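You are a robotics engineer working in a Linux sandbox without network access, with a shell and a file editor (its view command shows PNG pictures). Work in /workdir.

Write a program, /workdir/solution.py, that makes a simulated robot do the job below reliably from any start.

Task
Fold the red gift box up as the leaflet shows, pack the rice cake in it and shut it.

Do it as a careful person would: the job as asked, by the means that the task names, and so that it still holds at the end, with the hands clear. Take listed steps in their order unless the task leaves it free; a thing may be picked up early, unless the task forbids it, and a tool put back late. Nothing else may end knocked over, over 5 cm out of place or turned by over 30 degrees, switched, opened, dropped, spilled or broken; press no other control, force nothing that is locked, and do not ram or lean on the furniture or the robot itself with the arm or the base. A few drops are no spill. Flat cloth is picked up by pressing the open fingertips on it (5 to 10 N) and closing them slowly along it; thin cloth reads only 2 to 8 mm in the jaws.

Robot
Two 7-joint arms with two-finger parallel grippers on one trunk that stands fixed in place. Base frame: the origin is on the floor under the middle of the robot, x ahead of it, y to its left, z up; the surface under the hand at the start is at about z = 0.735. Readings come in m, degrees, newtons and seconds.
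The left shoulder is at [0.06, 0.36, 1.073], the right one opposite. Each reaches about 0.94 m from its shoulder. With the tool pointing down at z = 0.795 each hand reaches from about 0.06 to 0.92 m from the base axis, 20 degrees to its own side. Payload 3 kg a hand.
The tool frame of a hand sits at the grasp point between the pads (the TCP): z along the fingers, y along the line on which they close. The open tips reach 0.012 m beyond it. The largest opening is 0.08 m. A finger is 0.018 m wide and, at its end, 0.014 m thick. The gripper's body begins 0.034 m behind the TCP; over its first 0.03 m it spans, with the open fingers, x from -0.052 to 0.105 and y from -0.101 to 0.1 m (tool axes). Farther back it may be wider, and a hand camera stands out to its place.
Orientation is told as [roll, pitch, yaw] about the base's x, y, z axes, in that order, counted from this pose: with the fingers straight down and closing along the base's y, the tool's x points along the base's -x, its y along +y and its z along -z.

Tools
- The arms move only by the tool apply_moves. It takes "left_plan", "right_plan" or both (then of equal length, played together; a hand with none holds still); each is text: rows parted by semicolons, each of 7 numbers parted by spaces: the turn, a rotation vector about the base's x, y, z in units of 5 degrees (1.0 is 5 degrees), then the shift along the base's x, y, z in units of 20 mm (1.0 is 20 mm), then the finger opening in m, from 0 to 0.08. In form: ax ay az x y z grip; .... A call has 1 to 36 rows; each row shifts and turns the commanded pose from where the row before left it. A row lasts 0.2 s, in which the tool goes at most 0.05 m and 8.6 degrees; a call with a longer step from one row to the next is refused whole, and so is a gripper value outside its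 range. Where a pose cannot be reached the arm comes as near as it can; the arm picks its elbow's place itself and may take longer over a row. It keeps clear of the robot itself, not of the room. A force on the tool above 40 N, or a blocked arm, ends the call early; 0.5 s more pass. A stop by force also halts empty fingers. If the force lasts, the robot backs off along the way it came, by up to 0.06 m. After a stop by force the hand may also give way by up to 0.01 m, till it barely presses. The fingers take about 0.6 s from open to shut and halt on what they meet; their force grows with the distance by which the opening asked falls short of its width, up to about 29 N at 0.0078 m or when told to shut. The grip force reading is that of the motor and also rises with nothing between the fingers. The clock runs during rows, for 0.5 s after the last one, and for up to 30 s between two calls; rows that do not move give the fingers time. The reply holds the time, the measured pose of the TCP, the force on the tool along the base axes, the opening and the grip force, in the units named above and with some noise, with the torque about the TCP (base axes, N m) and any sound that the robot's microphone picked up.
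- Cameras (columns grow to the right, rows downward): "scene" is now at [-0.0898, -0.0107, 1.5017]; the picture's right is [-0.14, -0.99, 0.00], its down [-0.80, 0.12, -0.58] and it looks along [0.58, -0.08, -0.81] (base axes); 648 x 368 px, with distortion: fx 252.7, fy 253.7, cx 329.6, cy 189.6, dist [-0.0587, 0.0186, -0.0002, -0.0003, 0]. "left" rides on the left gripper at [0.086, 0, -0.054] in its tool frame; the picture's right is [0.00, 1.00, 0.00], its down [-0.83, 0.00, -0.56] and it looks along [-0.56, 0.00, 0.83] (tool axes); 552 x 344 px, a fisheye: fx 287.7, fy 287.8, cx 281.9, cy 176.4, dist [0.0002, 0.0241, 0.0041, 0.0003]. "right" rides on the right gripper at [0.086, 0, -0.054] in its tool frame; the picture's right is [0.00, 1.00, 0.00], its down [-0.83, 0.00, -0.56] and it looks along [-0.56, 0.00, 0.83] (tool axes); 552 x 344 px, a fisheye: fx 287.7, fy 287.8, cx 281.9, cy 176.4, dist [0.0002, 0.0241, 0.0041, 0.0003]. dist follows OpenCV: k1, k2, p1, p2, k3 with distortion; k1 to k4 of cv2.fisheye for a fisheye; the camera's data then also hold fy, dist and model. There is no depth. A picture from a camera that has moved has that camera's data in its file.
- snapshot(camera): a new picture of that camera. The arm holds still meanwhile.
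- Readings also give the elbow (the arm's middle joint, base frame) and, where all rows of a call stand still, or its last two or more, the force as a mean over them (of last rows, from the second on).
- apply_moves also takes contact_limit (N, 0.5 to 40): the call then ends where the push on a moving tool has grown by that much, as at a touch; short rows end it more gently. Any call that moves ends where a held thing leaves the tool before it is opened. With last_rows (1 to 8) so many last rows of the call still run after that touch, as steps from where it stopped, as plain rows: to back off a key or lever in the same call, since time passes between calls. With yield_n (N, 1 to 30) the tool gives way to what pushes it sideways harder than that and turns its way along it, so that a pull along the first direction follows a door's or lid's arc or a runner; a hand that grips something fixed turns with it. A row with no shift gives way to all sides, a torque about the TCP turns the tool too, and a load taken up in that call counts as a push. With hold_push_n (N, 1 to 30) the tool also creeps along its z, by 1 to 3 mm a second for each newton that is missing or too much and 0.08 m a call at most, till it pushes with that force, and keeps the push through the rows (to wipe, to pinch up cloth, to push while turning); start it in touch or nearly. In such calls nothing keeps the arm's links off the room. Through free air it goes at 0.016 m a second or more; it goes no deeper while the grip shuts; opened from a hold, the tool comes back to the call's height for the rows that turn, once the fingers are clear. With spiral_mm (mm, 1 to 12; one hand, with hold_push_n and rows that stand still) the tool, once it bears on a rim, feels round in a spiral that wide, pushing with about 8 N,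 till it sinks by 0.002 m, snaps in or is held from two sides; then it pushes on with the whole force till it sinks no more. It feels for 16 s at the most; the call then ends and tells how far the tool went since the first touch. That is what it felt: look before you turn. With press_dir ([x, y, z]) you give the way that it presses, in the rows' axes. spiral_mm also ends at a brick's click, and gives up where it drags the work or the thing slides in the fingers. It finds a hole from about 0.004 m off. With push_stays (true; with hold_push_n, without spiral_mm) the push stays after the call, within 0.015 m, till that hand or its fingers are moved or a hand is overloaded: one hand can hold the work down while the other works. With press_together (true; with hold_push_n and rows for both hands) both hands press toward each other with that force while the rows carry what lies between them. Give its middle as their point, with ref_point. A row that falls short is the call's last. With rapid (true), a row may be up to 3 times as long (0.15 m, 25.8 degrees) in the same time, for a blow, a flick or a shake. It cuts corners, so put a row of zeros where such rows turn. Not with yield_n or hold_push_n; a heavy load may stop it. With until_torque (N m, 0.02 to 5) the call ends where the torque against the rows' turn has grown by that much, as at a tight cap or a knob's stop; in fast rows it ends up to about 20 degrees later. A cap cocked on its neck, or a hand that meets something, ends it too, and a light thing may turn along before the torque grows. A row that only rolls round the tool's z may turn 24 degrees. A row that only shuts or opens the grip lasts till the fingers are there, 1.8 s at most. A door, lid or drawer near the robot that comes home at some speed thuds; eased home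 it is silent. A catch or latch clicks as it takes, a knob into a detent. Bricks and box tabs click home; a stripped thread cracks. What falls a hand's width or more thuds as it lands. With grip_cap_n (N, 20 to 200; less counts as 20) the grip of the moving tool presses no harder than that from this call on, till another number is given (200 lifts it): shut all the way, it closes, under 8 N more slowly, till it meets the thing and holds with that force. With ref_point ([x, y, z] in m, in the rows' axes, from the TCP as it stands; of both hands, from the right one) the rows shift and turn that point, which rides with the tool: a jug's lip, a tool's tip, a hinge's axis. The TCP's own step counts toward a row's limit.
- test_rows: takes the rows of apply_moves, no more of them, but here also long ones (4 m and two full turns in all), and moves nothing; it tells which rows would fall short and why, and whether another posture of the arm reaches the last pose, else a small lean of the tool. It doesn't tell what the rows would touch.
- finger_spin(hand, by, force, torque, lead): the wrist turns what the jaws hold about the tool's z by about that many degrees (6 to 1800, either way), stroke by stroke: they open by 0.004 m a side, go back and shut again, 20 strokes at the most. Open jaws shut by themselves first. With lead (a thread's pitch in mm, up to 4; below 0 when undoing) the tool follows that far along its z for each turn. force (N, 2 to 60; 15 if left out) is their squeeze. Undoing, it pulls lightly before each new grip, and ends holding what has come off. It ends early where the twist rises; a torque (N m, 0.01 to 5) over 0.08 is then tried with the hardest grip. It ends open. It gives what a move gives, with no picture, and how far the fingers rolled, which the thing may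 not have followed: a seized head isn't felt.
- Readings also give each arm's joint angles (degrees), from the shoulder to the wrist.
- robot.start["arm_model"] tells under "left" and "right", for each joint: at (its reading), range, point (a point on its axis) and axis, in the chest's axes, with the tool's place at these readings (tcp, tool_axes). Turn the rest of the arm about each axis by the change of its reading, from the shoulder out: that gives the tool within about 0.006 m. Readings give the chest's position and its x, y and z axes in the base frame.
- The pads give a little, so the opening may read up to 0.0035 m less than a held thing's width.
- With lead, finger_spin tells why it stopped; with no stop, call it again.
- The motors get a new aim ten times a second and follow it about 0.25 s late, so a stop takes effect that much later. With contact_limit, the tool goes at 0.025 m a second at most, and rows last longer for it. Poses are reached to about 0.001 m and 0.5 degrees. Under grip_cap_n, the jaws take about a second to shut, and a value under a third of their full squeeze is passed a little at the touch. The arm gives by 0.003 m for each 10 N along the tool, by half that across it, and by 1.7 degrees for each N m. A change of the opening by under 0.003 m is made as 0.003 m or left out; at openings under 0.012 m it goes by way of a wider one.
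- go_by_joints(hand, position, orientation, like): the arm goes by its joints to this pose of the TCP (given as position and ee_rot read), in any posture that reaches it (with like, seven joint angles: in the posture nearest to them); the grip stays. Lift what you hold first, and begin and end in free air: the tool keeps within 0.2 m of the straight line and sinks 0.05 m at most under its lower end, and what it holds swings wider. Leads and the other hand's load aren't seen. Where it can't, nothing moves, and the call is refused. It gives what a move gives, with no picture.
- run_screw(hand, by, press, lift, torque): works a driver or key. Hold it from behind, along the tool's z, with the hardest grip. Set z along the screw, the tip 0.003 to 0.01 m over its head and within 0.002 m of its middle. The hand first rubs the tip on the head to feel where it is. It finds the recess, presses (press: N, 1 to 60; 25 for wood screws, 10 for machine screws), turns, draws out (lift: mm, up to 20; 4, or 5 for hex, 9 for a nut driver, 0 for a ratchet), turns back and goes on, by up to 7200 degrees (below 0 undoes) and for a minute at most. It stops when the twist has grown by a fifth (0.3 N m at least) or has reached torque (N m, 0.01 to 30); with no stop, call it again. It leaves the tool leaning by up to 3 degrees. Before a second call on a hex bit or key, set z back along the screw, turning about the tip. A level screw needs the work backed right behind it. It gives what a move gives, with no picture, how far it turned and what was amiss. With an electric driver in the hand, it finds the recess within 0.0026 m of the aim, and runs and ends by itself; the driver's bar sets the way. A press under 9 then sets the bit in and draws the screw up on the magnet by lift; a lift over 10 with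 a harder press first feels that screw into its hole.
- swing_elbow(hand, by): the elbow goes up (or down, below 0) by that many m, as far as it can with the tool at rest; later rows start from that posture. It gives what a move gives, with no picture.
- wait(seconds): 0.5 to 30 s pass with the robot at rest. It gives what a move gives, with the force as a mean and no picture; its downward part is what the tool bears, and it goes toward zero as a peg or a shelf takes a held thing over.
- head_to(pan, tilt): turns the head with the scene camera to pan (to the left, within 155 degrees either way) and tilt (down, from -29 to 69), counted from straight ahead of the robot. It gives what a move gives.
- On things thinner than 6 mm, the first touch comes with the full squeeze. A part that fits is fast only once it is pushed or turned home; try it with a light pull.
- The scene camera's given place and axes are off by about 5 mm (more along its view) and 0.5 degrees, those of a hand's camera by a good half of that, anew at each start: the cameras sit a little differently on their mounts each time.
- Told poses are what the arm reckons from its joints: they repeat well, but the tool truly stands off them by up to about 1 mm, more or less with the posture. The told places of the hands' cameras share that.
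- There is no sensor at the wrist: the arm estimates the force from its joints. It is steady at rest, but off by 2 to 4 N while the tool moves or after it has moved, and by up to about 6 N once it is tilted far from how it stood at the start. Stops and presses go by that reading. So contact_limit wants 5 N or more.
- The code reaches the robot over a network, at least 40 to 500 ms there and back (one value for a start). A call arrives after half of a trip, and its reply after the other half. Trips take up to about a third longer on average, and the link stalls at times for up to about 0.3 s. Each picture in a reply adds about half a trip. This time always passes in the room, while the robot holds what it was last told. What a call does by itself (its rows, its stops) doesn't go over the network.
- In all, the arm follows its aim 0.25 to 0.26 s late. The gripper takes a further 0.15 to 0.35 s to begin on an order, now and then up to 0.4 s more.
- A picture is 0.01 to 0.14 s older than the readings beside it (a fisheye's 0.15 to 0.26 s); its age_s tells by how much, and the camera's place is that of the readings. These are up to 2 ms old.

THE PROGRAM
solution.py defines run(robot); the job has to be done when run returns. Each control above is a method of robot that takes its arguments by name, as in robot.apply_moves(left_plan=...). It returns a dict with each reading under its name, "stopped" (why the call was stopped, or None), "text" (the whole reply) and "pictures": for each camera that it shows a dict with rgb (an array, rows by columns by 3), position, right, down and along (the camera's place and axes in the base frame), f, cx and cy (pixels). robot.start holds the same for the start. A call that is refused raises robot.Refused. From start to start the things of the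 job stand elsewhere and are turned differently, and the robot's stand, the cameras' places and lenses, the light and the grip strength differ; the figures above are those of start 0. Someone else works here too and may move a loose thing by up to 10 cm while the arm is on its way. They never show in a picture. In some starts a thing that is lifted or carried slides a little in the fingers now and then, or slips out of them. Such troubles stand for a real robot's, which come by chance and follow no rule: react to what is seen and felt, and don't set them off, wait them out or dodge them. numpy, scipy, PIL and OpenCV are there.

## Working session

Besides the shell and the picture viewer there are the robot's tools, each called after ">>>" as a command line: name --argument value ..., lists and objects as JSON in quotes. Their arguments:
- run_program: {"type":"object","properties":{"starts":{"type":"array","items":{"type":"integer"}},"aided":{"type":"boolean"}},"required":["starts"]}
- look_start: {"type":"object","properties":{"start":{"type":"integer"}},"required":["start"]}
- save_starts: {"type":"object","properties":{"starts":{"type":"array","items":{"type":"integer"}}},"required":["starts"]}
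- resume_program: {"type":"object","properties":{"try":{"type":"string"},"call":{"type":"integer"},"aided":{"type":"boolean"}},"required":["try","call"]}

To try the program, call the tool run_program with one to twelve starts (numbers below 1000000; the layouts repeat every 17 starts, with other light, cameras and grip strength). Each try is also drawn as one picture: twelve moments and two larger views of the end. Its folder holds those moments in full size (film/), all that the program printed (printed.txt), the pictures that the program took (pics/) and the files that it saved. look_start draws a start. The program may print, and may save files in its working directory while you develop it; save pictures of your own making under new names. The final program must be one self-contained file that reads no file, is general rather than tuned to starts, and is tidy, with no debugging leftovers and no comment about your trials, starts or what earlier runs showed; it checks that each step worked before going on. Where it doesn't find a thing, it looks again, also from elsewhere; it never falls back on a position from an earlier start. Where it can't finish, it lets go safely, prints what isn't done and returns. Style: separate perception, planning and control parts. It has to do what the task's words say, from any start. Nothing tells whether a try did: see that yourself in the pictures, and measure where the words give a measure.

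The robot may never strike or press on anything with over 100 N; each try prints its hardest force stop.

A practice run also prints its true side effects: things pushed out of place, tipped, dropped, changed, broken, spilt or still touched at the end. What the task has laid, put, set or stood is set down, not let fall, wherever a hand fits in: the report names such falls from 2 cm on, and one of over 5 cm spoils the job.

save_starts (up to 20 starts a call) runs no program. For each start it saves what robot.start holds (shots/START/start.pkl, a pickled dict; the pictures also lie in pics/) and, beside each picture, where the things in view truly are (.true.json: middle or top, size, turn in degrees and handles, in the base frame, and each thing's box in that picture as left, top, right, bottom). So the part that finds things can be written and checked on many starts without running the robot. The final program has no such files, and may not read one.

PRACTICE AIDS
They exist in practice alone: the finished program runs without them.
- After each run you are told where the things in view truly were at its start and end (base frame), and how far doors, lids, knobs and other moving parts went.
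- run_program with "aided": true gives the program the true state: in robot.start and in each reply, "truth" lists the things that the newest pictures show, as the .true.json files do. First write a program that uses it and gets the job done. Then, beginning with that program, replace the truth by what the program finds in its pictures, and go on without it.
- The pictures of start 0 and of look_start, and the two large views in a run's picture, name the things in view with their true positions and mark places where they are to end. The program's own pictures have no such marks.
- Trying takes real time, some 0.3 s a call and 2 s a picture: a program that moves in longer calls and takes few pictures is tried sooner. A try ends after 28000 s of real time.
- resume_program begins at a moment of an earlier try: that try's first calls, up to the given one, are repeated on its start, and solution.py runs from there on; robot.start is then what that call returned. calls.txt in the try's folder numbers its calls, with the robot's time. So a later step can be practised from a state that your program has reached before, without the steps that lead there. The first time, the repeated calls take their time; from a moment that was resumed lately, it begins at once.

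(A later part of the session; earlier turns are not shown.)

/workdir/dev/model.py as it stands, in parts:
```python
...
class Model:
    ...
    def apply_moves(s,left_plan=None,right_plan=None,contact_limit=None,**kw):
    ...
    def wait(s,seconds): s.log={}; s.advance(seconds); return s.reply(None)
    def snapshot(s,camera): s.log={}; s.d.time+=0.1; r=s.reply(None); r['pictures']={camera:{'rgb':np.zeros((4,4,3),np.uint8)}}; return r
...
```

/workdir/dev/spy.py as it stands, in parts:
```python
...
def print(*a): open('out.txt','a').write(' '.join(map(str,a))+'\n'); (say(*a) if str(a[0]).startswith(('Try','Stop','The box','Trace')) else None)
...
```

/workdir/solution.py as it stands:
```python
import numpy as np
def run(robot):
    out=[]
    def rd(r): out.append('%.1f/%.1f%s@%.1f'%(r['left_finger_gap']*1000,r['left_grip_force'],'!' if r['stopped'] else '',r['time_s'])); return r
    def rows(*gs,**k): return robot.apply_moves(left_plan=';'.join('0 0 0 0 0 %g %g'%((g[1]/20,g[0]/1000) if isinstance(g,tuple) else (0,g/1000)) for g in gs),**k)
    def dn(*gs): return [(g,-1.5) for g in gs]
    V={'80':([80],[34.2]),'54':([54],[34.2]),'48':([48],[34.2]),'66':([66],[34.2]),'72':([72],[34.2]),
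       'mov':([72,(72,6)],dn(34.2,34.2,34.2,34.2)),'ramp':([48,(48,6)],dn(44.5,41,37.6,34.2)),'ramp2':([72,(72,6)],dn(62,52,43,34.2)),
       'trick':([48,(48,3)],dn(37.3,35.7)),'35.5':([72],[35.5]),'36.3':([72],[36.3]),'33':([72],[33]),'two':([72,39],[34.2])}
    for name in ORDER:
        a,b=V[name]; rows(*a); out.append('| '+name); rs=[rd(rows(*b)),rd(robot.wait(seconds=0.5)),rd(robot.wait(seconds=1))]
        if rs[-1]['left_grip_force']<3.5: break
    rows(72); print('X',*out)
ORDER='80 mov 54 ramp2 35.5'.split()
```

>>> resume_program --try "047_start14" --call 6

```text
start 14: the program ran to its end; ended at 38 s after 13 calls; force stops 0; side effects: gift roll broken; picture: runs/048_start14/film.png
truly, at the start (base frame, m): red gift box middle [0.383, -0.075, 0.745], turned -89.0 degrees; rice cake middle [0.549, 0.181, 0.765], turned -161.0 degrees; red gift box inside top [0.387, -0.075, 0.747], turned -89.0 degrees; red gift box right lid wing middle [0.534, -0.181, 0.745], turned to 0.0 degrees (shut 90.0, open 0.0); red gift box right back ear middle [0.458, -0.189, 0.745], turned to 0.0 degrees (shut 90.0, open 0.0); red gift box right inner wall middle [0.385, -0.267, 0.745], turned to -0.0 degrees (shut 90.0, open 0.0); red gift box right wall top middle [0.384, -0.235, 0.745], turned to -0.0 degrees (shut 90.0, open 0.0); red gift box right outer wall middle [0.384, -0.203, 0.745], turned to 0.0 degrees (shut 90.0, open 0.0); gift box leaflet middle [0.746, -0.071, 0.877], turned -89.0 degrees; red gift box lid middle [0.533, -0.073, 0.745], turned to -0.0 degrees (shut 90.0, open 0.0); red gift box tuck flap middle [0.604, -0.072, 0.745], turned to -0.0 degrees (shut 90.0, open 0.0); gift box work board middle [0.568, -0.073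, 0.739], turned -89.0 degrees; red gift box left lid wing middle [0.532, 0.035, 0.745], turned to 0.0 degrees (shut 90.0, open 0.0); red gift box left back ear middle [0.456, 0.041, 0.745], turned to 0.0 degrees (shut 90.0, open 0.0); red gift box left inner wall middle [0.381, 0.118, 0.745], turned to -0.0 degrees (shut 90.0, open 0.0); red gift box back wall middle [0.459, -0.074, 0.745], turned to -0.0 degrees (shut 90.0, open 0.0)
truly, at the end (base frame, m): red gift box middle [0.383, -0.075, 0.745], turned -89.0 degrees; rice cake middle [0.548, 0.181, 0.765], turned -161.0 degrees; red gift box inside top [0.387, -0.075, 0.747], turned -89.0 degrees; red gift box left lid wing middle [0.532, 0.035, 0.745], turned to 0.0 degrees (shut 90.0, open 0.0); red gift box left back ear middle [0.456, 0.041, 0.745], turned to 0.0 degrees (shut 90.0, open 0.0); red gift box left inner wall middle [0.381, 0.118, 0.745], turned to -0.0 degrees (shut 90.0, open 0.0); red gift box left wall top middle [0.381, 0.086, 0.745], turned to -0.0 degrees (shut 90.0, open 0.0); red gift box left outer wall middle [0.381, 0.053, 0.745], turned to 0.0 degrees (shut 90.0, open 0.0); red gift box lid middle [0.533, -0.073, 0.745], turned to -0.0 degrees (shut 90.0, open 0.0); gift box work board middle [0.568, -0.073, 0.739], turned -89.0 degrees; red gift box tuck flap middle [0.604, -0.072, 0.745], turned to -0.0 degrees (shut 90.0, open 0.0); red gift box back wall middle [0.459, -0.074, 0.745], turned to -0.0 degrees (shut 90.0, open 0.0); red gift box left front ear middle [0.307, 0.04, 0.745], turned to -0.0 degrees (shut 90.0, open 0.0); red gift box right lid wing middle [0.534, -0.181, 0.745], turned to 0.0 degrees (shut 90.0, open 0.0); red gift box right back ear middle [0.458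, -0.189, 0.745], turned to 0.0 degrees (shut 90.0, open 0.0); red gift box right inner wall middle [0.385, -0.267, 0.745], turned to -0.0 degrees (shut 90.0, open 0.0)
truly, parts that move: red gift box right lid wing turns from 90 (shut) to 0 (open) degrees: 0 at the start, 0 to 0 on the way, 0 at the end; red gift box right back ear turns from 90 (shut) to 0 (open) degrees: 0 at the start, 0 to 0 on the way, 0 at the end; red gift box right inner wall turns from 90 (shut) to 0 (open) degrees: -0 at the start, -0 to -0 on the way, -0 at the end; red gift box right wall top turns from 90 (shut) to 0 (open) degrees: -0 at the start, -0 to -0 on the way, -0 at the end; red gift box right outer wall turns from 90 (shut) to 0 (open) degrees: 0 at the start, 0 to 0 on the way, 0 at the end; red gift box lid turns from 90 (shut) to 0 (open) degrees: -0 at the start, -0 to -0 on the way, -0 at the end; red gift box tuck flap turns from 90 (shut) to 0 (open) degrees: -0 at the start, -0 to -0 on the way, -0 at the end; red gift box left lid wing turns from 90 (shut) to 0 (open) degrees: 0 at the start, 0 to 0 on the way, 0 at the end
X | 80 33.4/10.6!@20.6 33.4/10.7@21.7 33.4/10.1@23.4 | mov 33.6/8.6!@27.1 33.6/8.9@28.3 33.6/8.9@30.0 | 54 35.0/2.5!@33.3 31.7/3.7@34.5 34.4/2.2@36.2
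```

```bash
cd /workdir; cat > dev/g3.py <<'E'
import numpy as np,cv2
def run(robot):
    out=[]
    def rd(r): out.append('%.1f/%.1f%s@%.1f'%(r['left_finger_gap']*1000,r['left_grip_force'],'!' if r['stopped'] else '',r['time_s'])); return r
    def rows(*gs,**k): return robot.apply_moves(left_plan=';'.join('0 0 0 0 0 %g %g'%((g[1]/20,g[0]/1000) if isinstance(g,tuple) else (0,g/1000)) for g in gs),**k)
    def dn(*gs): return [(g,-6/len(gs)) for g in gs]
    def watch(n=5):
        ims=[np.float32(robot.snapshot(camera='left')['pictures']['left']['rgb'][305:340]).mean(2,dtype=np.float32) for i in range(n)]
        r=robot.wait(seconds=0.5); ref=np.float32(robot.snapshot(camera='left')['pictures']['left']['rgb'][305:340]).mean(2,dtype=np.float32)
        for im in ims:
            sh=[]
            for x0 in (130,340):
                q=cv2.matchTemplate(im[:,x0-50:x0+150],ref[:,x0:x0+100],cv2.TM_CCOEFF_NORMED)[0]; k=q[1:-1].argmax()+1
                sh.append(k-50+(q[k+1]-q[k-1])/(4*q[k]-2*q[k+1]-2*q[k-1]))
            out.append('%.1f'%(r['left_finger_gap']*1000+(sh[1]-sh[0])/3.4))
        return rd(r)
    for name,a,b in eval(ORDER):
        out.append('| '+name); rd(rows(*a)); rd(rows(*b)); r=watch()
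        if r['left_finger_gap']<0.037 and r['left_grip_force']<3.5: break
    rows(72); print('X',*out)
E
(cat dev/g3.py; echo "ORDER='''[('air',[72,(72,6)],dn(46)),('air',[72],[46]),('38.4',[72,(72,6)],dn(38.4)),('ramp',[(72,6)],dn(62,52,43,38.6,34.2)),('mov',[72,(72,6)],dn(34.2))]'''") > solution.py
```

```text
(no output)
```

>>> resume_program --try "047_start14" --call 6

```text
start 14: the program ran to its end; ended at 48 s after 46 calls; force stops 0; side effects: gift roll broken; picture: runs/049_start14/film.png
truly, at the start (base frame, m): red gift box middle [0.383, -0.075, 0.745], turned -89.0 degrees; rice cake middle [0.549, 0.181, 0.765], turned -161.0 degrees; red gift box inside top [0.387, -0.075, 0.747], turned -89.0 degrees; red gift box right lid wing middle [0.534, -0.181, 0.745], turned to 0.0 degrees (shut 90.0, open 0.0); red gift box right back ear middle [0.458, -0.189, 0.745], turned to 0.0 degrees (shut 90.0, open 0.0); red gift box right inner wall middle [0.385, -0.267, 0.745], turned to -0.0 degrees (shut 90.0, open 0.0); red gift box right wall top middle [0.384, -0.235, 0.745], turned to -0.0 degrees (shut 90.0, open 0.0); red gift box right outer wall middle [0.384, -0.203, 0.745], turned to 0.0 degrees (shut 90.0, open 0.0); gift box leaflet middle [0.746, -0.071, 0.877], turned -89.0 degrees; red gift box lid middle [0.533, -0.073, 0.745], turned to -0.0 degrees (shut 90.0, open 0.0); red gift box tuck flap middle [0.604, -0.072, 0.745], turned to -0.0 degrees (shut 90.0, open 0.0); gift box work board middle [0.568, -0.073, 0.739], turned -89.0 degrees; red gift box left lid wing middle [0.532, 0.035, 0.745], turned to 0.0 degrees (shut 90.0, open 0.0); red gift box left back ear middle [0.456, 0.041, 0.745], turned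 to 0.0 degrees (shut 90.0, open 0.0); red gift box left inner wall middle [0.381, 0.118, 0.745], turned to -0.0 degrees (shut 90.0, open 0.0); red gift box back wall middle [0.459, -0.074, 0.745], turned to -0.0 degrees (shut 90.0, open 0.0)
truly, at the end (base frame, m): red gift box middle [0.383, -0.075, 0.745], turned -89.0 degrees; rice cake middle [0.549, 0.181, 0.765], turned -161.0 degrees; red gift box inside top [0.387, -0.075, 0.747], turned -89.0 degrees; red gift box left lid wing middle [0.532, 0.035, 0.745], turned to 0.0 degrees (shut 90.0, open 0.0); red gift box left back ear middle [0.456, 0.041, 0.745], turned to 0.0 degrees (shut 90.0, open 0.0); red gift box left inner wall middle [0.381, 0.118, 0.745], turned to -0.0 degrees (shut 90.0, open 0.0); red gift box left wall top middle [0.381, 0.086, 0.745], turned to -0.0 degrees (shut 90.0, open 0.0); red gift box left outer wall middle [0.381, 0.053, 0.745], turned to 0.0 degrees (shut 90.0, open 0.0); red gift box lid middle [0.533, -0.073, 0.745], turned to -0.0 degrees (shut 90.0, open 0.0); gift box work board middle [0.568, -0.073, 0.739], turned -89.0 degrees; red gift box tuck flap middle [0.604, -0.072, 0.745], turned to -0.0 degrees (shut 90.0, open 0.0); red gift box back wall middle [0.459, -0.074, 0.745], turned to -0.0 degrees (shut 90.0, open 0.0); red gift box left front ear middle [0.307, 0.04, 0.745], turned to -0.0 degrees (shut 90.0, open 0.0); red gift box right lid wing middle [0.534, -0.181, 0.745], turned to 0.0 degrees (shut 90.0, open 0.0); red gift box right back ear middle [0.458, -0.189, 0.745], turned to 0.0 degrees (shut 90.0, open 0.0); red gift box right inner wall middle [0.385, -0.267, 0.745], turned to -0.0 degrees (shut 90.0, open 0.0)
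truly, parts that move: red gift box right lid wing turns from 90 (shut) to 0 (open) degrees: 0 at the start, 0 to 0 on the way, 0 at the end; red gift box right back ear turns from 90 (shut) to 0 (open) degrees: 0 at the start, 0 to 0 on the way, 0 at the end; red gift box right inner wall turns from 90 (shut) to 0 (open) degrees: -0 at the start, -0 to -0 on the way, -0 at the end; red gift box right wall top turns from 90 (shut) to 0 (open) degrees: -0 at the start, -0 to -0 on the way, -0 at the end; red gift box right outer wall turns from 90 (shut) to 0 (open) degrees: 0 at the start, 0 to 0 on the way, 0 at the end; red gift box lid turns from 90 (shut) to 0 (open) degrees: -0 at the start, -0 to -0 on the way, -0 at the end; red gift box tuck flap turns from 90 (shut) to 0 (open) degrees: -0 at the start, -0 to -0 on the way, -0 at the end; red gift box left lid wing turns from 90 (shut) to 0 (open) degrees: 0 at the start, 0 to 0 on the way, 0 at the end
X | air 72.0/0.0@18.7 46.0/0.1@20.1 46.0 46.0 46.0 46.0 46.0 46.0/0.1@22.7 | air 72.0/0.0@24.2 46.0/0.0@25.7 46.0 46.0 46.0 46.0 46.0 46.0/0.0@28.4 | 38.4 72.0/0.0@30.2 36.9/2.3!@31.5 36.9 37.7 37.6 37.6 37.6 37.6/4.9@34.0 | ramp 71.6/0.2@35.7 35.5/9.6@37.4 35.4 35.3 35.3 35.3 35.3 35.3/9.2@40.0 | mov 72.4/0.1@42.2 34.8/11.5@43.6 34.8 32.2 29.0 34.2 34.5 34.4/1.3@46.5
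```

```bash
cd /workdir; cat > dev/g4.py <<'E'
import numpy as np
def run(robot):
    out=[]
    def rd(r): out.append('%.1f/%.1f%s@%.1f'%(r['left_finger_gap']*1000,r['left_grip_force'],'!' if r['stopped'] else '',r['time_s'])); return r
    def rows(*gs,**k): return robot.apply_moves(left_plan=';'.join('0 0 0 0 0 %g %g'%((g[1]/20,g[0]/1000) if isinstance(g,tuple) else (0,g/1000)) for g in gs),**k)
    def dn(*gs): return [(g,-6/len(gs)) for g in gs]
    U=[72,(72,6)]
    for name,a,b in eval(ORDER):
        out.append('| '+name); rows(*a); rd(rows(*b)); rd(robot.wait(seconds=0.5)); r=rd(robot.wait(seconds=1))
        if r['left_finger_gap']<0.037 and r['left_grip_force']<3.5: break
    rows(72); print('X',*out)
E
(cat dev/g4.py; echo "ORDER='''[('ramp',U,dn(62,52,43,38.6,34.2))]*3+[('slow',U,dn(60,48,44.5,41,37.6,34.2))]*2+[('two',U,dn(58,44,34.2))]*2'''") > solution.py
```

```text
(no output)
```

>>> resume_program --try "047_start14" --call 6

```text
start 14: the program ran to its end; ended at 46 s after 17 calls; force stops 0; side effects: gift roll broken; picture: runs/050_start14/film.png
truly, at the start (base frame, m): red gift box middle [0.383, -0.075, 0.745], turned -89.0 degrees; rice cake middle [0.549, 0.181, 0.765], turned -161.0 degrees; red gift box inside top [0.387, -0.075, 0.747], turned -89.0 degrees; red gift box right lid wing middle [0.534, -0.181, 0.745], turned to 0.0 degrees (shut 90.0, open 0.0); red gift box right back ear middle [0.458, -0.189, 0.745], turned to 0.0 degrees (shut 90.0, open 0.0); red gift box right inner wall middle [0.385, -0.267, 0.745], turned to -0.0 degrees (shut 90.0, open 0.0); red gift box right wall top middle [0.384, -0.235, 0.745], turned to -0.0 degrees (shut 90.0, open 0.0); red gift box right outer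 wall middle [0.384, -0.203, 0.745], turned to 0.0 degrees (shut 90.0, open 0.0); gift box leaflet middle [0.746, -0.071, 0.877], turned -89.0 degrees; red gift box lid middle [0.533, -0.073, 0.745], turned to -0.0 degrees (shut 90.0, open 0.0); red gift box tuck flap middle [0.604, -0.072, 0.745], turned to -0.0 degrees (shut 90.0, open 0.0); gift box work board middle [0.568, -0.073, 0.739], turned -89.0 degrees; red gift box left lid wing middle [0.532, 0.035, 0.745], turned to 0.0 degrees (shut 90.0, open 0.0); red gift box left back ear middle [0.456, 0.041, 0.745], turned to 0.0 degrees (shut 90.0, open 0.0); red gift box left inner wall middle [0.381, 0.118, 0.745], turned to -0.0 degrees (shut 90.0, open 0.0); red gift box back wall middle [0.459, -0.074, 0.745], turned to -0.0 degrees (shut 90.0, open 0.0)
truly, at the end (base frame, m): red gift box middle [0.383, -0.075, 0.745], turned -89.0 degrees; rice cake middle [0.549, 0.181, 0.765], turned -161.0 degrees; red gift box inside top [0.387, -0.075, 0.747], turned -89.0 degrees; red gift box left lid wing middle [0.532, 0.035, 0.745], turned to 0.0 degrees (shut 90.0, open 0.0); red gift box left back ear middle [0.456, 0.041, 0.745], turned to 0.0 degrees (shut 90.0, open 0.0); red gift box left inner wall middle [0.381, 0.118, 0.745], turned to -0.0 degrees (shut 90.0, open 0.0); red gift box left wall top middle [0.381, 0.086, 0.745], turned to -0.0 degrees (shut 90.0, open 0.0); red gift box left outer wall middle [0.381, 0.053, 0.745], turned to 0.0 degrees (shut 90.0, open 0.0); red gift box lid middle [0.533, -0.073, 0.745], turned to -0.0 degrees (shut 90.0, open 0.0); gift box work board middle [0.568, -0.073, 0.739], turned -89.0 degrees; red gift box tuck flap middle [0.604, -0.072, 0.745], turned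 to -0.0 degrees (shut 90.0, open 0.0); red gift box back wall middle [0.459, -0.074, 0.745], turned to -0.0 degrees (shut 90.0, open 0.0); red gift box left front ear middle [0.307, 0.04, 0.745], turned to -0.0 degrees (shut 90.0, open 0.0); red gift box right lid wing middle [0.534, -0.181, 0.745], turned to 0.0 degrees (shut 90.0, open 0.0); red gift box right back ear middle [0.458, -0.189, 0.745], turned to 0.0 degrees (shut 90.0, open 0.0); red gift box right inner wall middle [0.385, -0.267, 0.745], turned to 0.0 degrees (shut 90.0, open 0.0)
truly, parts that move: red gift box right lid wing turns from 90 (shut) to 0 (open) degrees: 0 at the start, 0 to 0 on the way, 0 at the end; red gift box right back ear turns from 90 (shut) to 0 (open) degrees: 0 at the start, 0 to 0 on the way, 0 at the end; red gift box right inner wall turns from 90 (shut) to 0 (open) degrees: -0 at the start, -0 to -0 on the way, 0 at the end; red gift box right wall top turns from 90 (shut) to 0 (open) degrees: -0 at the start, -0 to -0 on the way, -0 at the end; red gift box right outer wall turns from 90 (shut) to 0 (open) degrees: 0 at the start, 0 to 0 on the way, 0 at the end; red gift box lid turns from 90 (shut) to 0 (open) degrees: -0 at the start, -0 to -0 on the way, -0 at the end; red gift box tuck flap turns from 90 (shut) to 0 (open) degrees: -0 at the start, -0 to -0 on the way, -0 at the end; red gift box left lid wing turns from 90 (shut) to 0 (open) degrees: 0 at the start, 0 to 0 on the way, 0 at the end
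X | ramp 35.5/9.3@20.4 35.5/8.9@21.6 35.5/9.2@23.3 | ramp 35.7/8.4@26.9 35.7/8.4@28.1 35.7/8.3@29.7 | ramp 35.5/10.2@33.7 35.3/9.0@34.9 35.3/8.5@36.6 | slow 35.0/1.7!@41.4 28.1/14.6@42.6 34.6/0.1@44.3
```

>>> resume_program --try "047_start116" --call 6

```text
start 116: the program ran to its end; ended at 26 s after 5 calls; force stops 0; side effects: gift roll broken; picture: runs/051_start116/film.png
truly, at the start (base frame, m): red gift box middle [0.383, -0.075, 0.745], turned -89.0 degrees; rice cake middle [0.549, 0.181, 0.765], turned -161.0 degrees; red gift box inside top [0.387, -0.075, 0.747], turned -89.0 degrees; gift box leaflet middle [0.746, -0.071, 0.877], turned -89.0 degrees; red gift box right lid wing middle [0.534, -0.181, 0.745], turned to 0.0 degrees (shut 90.0, open 0.0); red gift box tuck flap middle [0.604, -0.073, 0.745], turned to -0.0 degrees (shut 90.0, open 0.0); red gift box right back ear middle [0.458, -0.189, 0.745], turned to 0.0 degrees (shut 90.0, open 0.0); gift box work board middle [0.568, -0.073, 0.739], turned -89.0 degrees; red gift box lid middle [0.533, -0.073, 0.745], turned to -0.0 degrees (shut 90.0, open 0.0); red gift box left lid wing middle [0.532, 0.035, 0.745], turned to 0.0 degrees (shut 90.0, open 0.0); red gift box back wall middle [0.459, -0.074, 0.745], turned to -0.0 degrees (shut 90.0, open 0.0); red gift box left back ear middle [0.456, 0.041, 0.745], turned to 0.0 degrees (shut 90.0, open 0.0); red gift box right outer wall middle [0.384, -0.203, 0.745], turned to 0.0 degrees (shut 90.0, open 0.0); red gift box right wall top middle [0.384, -0.236, 0.745], turned to -0.0 degrees (shut 90.0, open 0.0); red gift box left inner wall middle [0.381, 0.118, 0.745], turned to -0.0 degrees (shut 90.0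, open 0.0); red gift box right inner wall middle [0.384, -0.268, 0.745], turned to -0.0 degrees (shut 90.0, open 0.0)
truly, at the end (base frame, m): red gift box middle [0.383, -0.075, 0.745], turned -89.0 degrees; rice cake middle [0.549, 0.181, 0.765], turned -160.0 degrees; red gift box inside top [0.387, -0.075, 0.747], turned -89.0 degrees; red gift box left lid wing middle [0.532, 0.035, 0.745], turned to 0.0 degrees (shut 90.0, open 0.0); red gift box left back ear middle [0.456, 0.041, 0.745], turned to 0.0 degrees (shut 90.0, open 0.0); red gift box left inner wall middle [0.381, 0.118, 0.745], turned to -0.0 degrees (shut 90.0, open 0.0); red gift box left wall top middle [0.381, 0.086, 0.745], turned to -0.0 degrees (shut 90.0, open 0.0); red gift box left outer wall middle [0.381, 0.053, 0.745], turned to 0.0 degrees (shut 90.0, open 0.0); red gift box lid middle [0.533, -0.073, 0.745], turned to -0.0 degrees (shut 90.0, open 0.0); gift box work board middle [0.568, -0.073, 0.739], turned -89.0 degrees; red gift box tuck flap middle [0.604, -0.073, 0.745], turned to -0.0 degrees (shut 90.0, open 0.0); red gift box back wall middle [0.459, -0.074, 0.745], turned to -0.0 degrees (shut 90.0, open 0.0); red gift box left front ear middle [0.307, 0.04, 0.745], turned to -0.0 degrees (shut 90.0, open 0.0); gift box leaflet middle [0.746, -0.071, 0.877], turned -89.0 degrees; red gift box right lid wing middle [0.534, -0.182, 0.745], turned to 0.0 degrees (shut 90.0, open 0.0); red gift box right back ear middle [0.458, -0.189, 0.745], turned to 0.0 degrees (shut 90.0, open 0.0)
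truly, parts that move: red gift box right lid wing turns from 90 (shut) to 0 (open) degrees: 0 at the start, 0 to 0 on the way, 0 at the end; red gift box tuck flap turns from 90 (shut) to 0 (open) degrees: -0 at the start, -0 to -0 on the way, -0 at the end; red gift box right back ear turns from 90 (shut) to 0 (open) degrees: 0 at the start, 0 to 0 on the way, 0 at the end; red gift box lid turns from 90 (shut) to 0 (open) degrees: -0 at the start, -0 to -0 on the way, -0 at the end; red gift box left lid wing turns from 90 (shut) to 0 (open) degrees: 0 at the start, 0 to 0 on the way, 0 at the end; red gift box back wall turns from 90 (shut) to 0 (open) degrees: -0 at the start, -0 to -0 on the way, -0 at the end; red gift box left back ear turns from 90 (shut) to 0 (open) degrees: 0 at the start, 0 to 0 on the way, 0 at the end; red gift box right outer wall turns from 90 (shut) to 0 (open) degrees: 0 at the start, 0 to 0 on the way, 0 at the end
X | ramp 34.6/9.5@21.0 34.8/3.1@22.4 34.6/2.2@24.3
```

```bash
cd /workdir
(cat dev/g4.py; echo "ORDER='''[('back',[48,(48,6)],dn(31,34.2,34.2))]*3+[('44',[72,45],[34.2])]*2'''") > solution.py
```

```text
(no output)
```

>>> resume_program --try "047_start116" --call 6

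```text
start 116: the program ran to its end; ended at 33 s after 9 calls; force stops 0; side effects: gift roll broken; picture: runs/052_start116/film.png
truly, at the start (base frame, m): red gift box middle [0.383, -0.075, 0.745], turned -89.0 degrees; rice cake middle [0.549, 0.181, 0.765], turned -161.0 degrees; red gift box inside top [0.387, -0.075, 0.747], turned -89.0 degrees; gift box leaflet middle [0.746, -0.071, 0.877], turned -89.0 degrees; red gift box right lid wing middle [0.534, -0.181, 0.745], turned to 0.0 degrees (shut 90.0, open 0.0); red gift box tuck flap middle [0.604, -0.073, 0.745], turned to -0.0 degrees (shut 90.0, open 0.0); red gift box right back ear middle [0.458, -0.189, 0.745], turned to 0.0 degrees (shut 90.0, open 0.0); gift box work board middle [0.568, -0.073, 0.739], turned -89.0 degrees; red gift box lid middle [0.533, -0.073, 0.745], turned to -0.0 degrees (shut 90.0, open 0.0); red gift box left lid wing middle [0.532, 0.035, 0.745], turned to 0.0 degrees (shut 90.0, open 0.0); red gift box back wall middle [0.459, -0.074, 0.745], turned to -0.0 degrees (shut 90.0, open 0.0); red gift box left back ear middle [0.456, 0.041, 0.745], turned to 0.0 degrees (shut 90.0, open 0.0); red gift box right outer wall middle [0.384, -0.203, 0.745], turned to 0.0 degrees (shut 90.0, open 0.0); red gift box right wall top middle [0.384, -0.236, 0.745], turned to -0.0 degrees (shut 90.0, open 0.0); red gift box left inner wall middle [0.381, 0.118, 0.745], turned to -0.0 degrees (shut 90.0, open 0.0); red gift box right inner wall middle [0.384, -0.268, 0.745], turned to -0.0 degrees (shut 90.0, open 0.0)
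truly, at the end (base frame, m): red gift box middle [0.383, -0.075, 0.745], turned -89.0 degrees; rice cake middle [0.549, 0.181, 0.765], turned -161.0 degrees; red gift box inside top [0.387, -0.075, 0.747], turned -89.0 degrees; red gift box left lid wing middle [0.532, 0.035, 0.745], turned to 0.0 degrees (shut 90.0, open 0.0); red gift box left back ear middle [0.456, 0.041, 0.745], turned to 0.0 degrees (shut 90.0, open 0.0); red gift box left inner wall middle [0.381, 0.118, 0.745], turned to -0.0 degrees (shut 90.0, open 0.0); red gift box left wall top middle [0.381, 0.086, 0.745], turned to -0.0 degrees (shut 90.0, open 0.0); red gift box left outer wall middle [0.381, 0.053, 0.745], turned to 0.0 degrees (shut 90.0, open 0.0); red gift box lid middle [0.533, -0.073, 0.745], turned to -0.0 degrees (shut 90.0, open 0.0); gift box work board middle [0.568, -0.073, 0.739], turned -89.0 degrees; red gift box tuck flap middle [0.604, -0.073, 0.745], turned to -0.0 degrees (shut 90.0, open 0.0); red gift box back wall middle [0.459, -0.074, 0.745], turned to -0.0 degrees (shut 90.0, open 0.0); red gift box left front ear middle [0.307, 0.04, 0.745], turned to -0.0 degrees (shut 90.0, open 0.0); gift box leaflet middle [0.746, -0.071, 0.877], turned -89.0 degrees; red gift box right lid wing middle [0.534, -0.182, 0.745], turned to 0.0 degrees (shut 90.0, open 0.0); red gift box right back ear middle [0.458, -0.189, 0.745], turned to 0.0 degrees (shut 90.0, open 0.0)
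truly, parts that move: red gift box right lid wing turns from 90 (shut) to 0 (open) degrees: 0 at the start, 0 to 0 on the way, 0 at the end; red gift box tuck flap turns from 90 (shut) to 0 (open) degrees: -0 at the start, -0 to -0 on the way, -0 at the end; red gift box right back ear turns from 90 (shut) to 0 (open) degrees: 0 at the start, 0 to 0 on the way, 0 at the end; red gift box lid turns from 90 (shut) to 0 (open) degrees: -0 at the start, -0 to -0 on the way, -0 at the end; red gift box left lid wing turns from 90 (shut) to 0 (open) degrees: 0 at the start, 0 to 0 on the way, 0 at the end; red gift box back wall turns from 90 (shut) to 0 (open) degrees: -0 at the start, -0 to -0 on the way, -0 at the end; red gift box left back ear turns from 90 (shut) to 0 (open) degrees: 0 at the start, 0 to 0 on the way, 0 at the end; red gift box right outer wall turns from 90 (shut) to 0 (open) degrees: 0 at the start, 0 to 0 on the way, 0 at the end
X | back 35.5/5.9@21.5 35.0/4.7@22.9 35.0/4.4@24.8 | back 32.8/24.5@28.4 34.7/3.0@29.8 34.7/2.4@31.7
```

```bash
cd /workdir; ls; wc -l src/*.py; cat dev/build.py
```

```text
dev
pics
runs
shots
solution.py
src
start0
  356 src/a_control.py
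  463 src/b_perception.py
  520 src/c_plan.py
  488 src/d_job.py
 1827 total
"""build.py: plain solution.py.  build.py spy [ASSIST=0] [UNTIL=stage] [RUN=runs/x STAGE=n] [PATCH=file]: with the logging driver"""
import sys,os,json,re
s=''.join(open('/workdir/src/'+f).read() for f in sorted(os.listdir('/workdir/src')) if f.endswith('.py'))
if len(sys.argv)>1:
    o=dict(a.split('=') for a in sys.argv[2:]); R=None
    if 'RUN' in o: R=[r for r in map(json.loads,open(o['RUN']+'/state.jsonl')) if r['stage']==int(o['STAGE'])][-1]; print('resume at call',R['n'])
    plans=[n for n in re.findall(r'^def (\w+)',open('/workdir/src/c_plan.py').read(),re.M) if n not in('scoop_front_edge',)]
    stages=re.findall(r'", job\.(\w+)\)',s)
    s+=(open(o['PATCH']).read() if 'PATCH' in o else '')+'\nRESUME=%r\nASSIST=%s\nUNTIL=%s\nPLANS=%r\nSTAGES=%r\n'%(R,o.get('ASSIST',1),o.get('UNTIL',9),plans,stages)+open('/workdir/dev/spy.py').read()
compile(s,'s','exec'); open('/workdir/solution.py','w').write(s)
```

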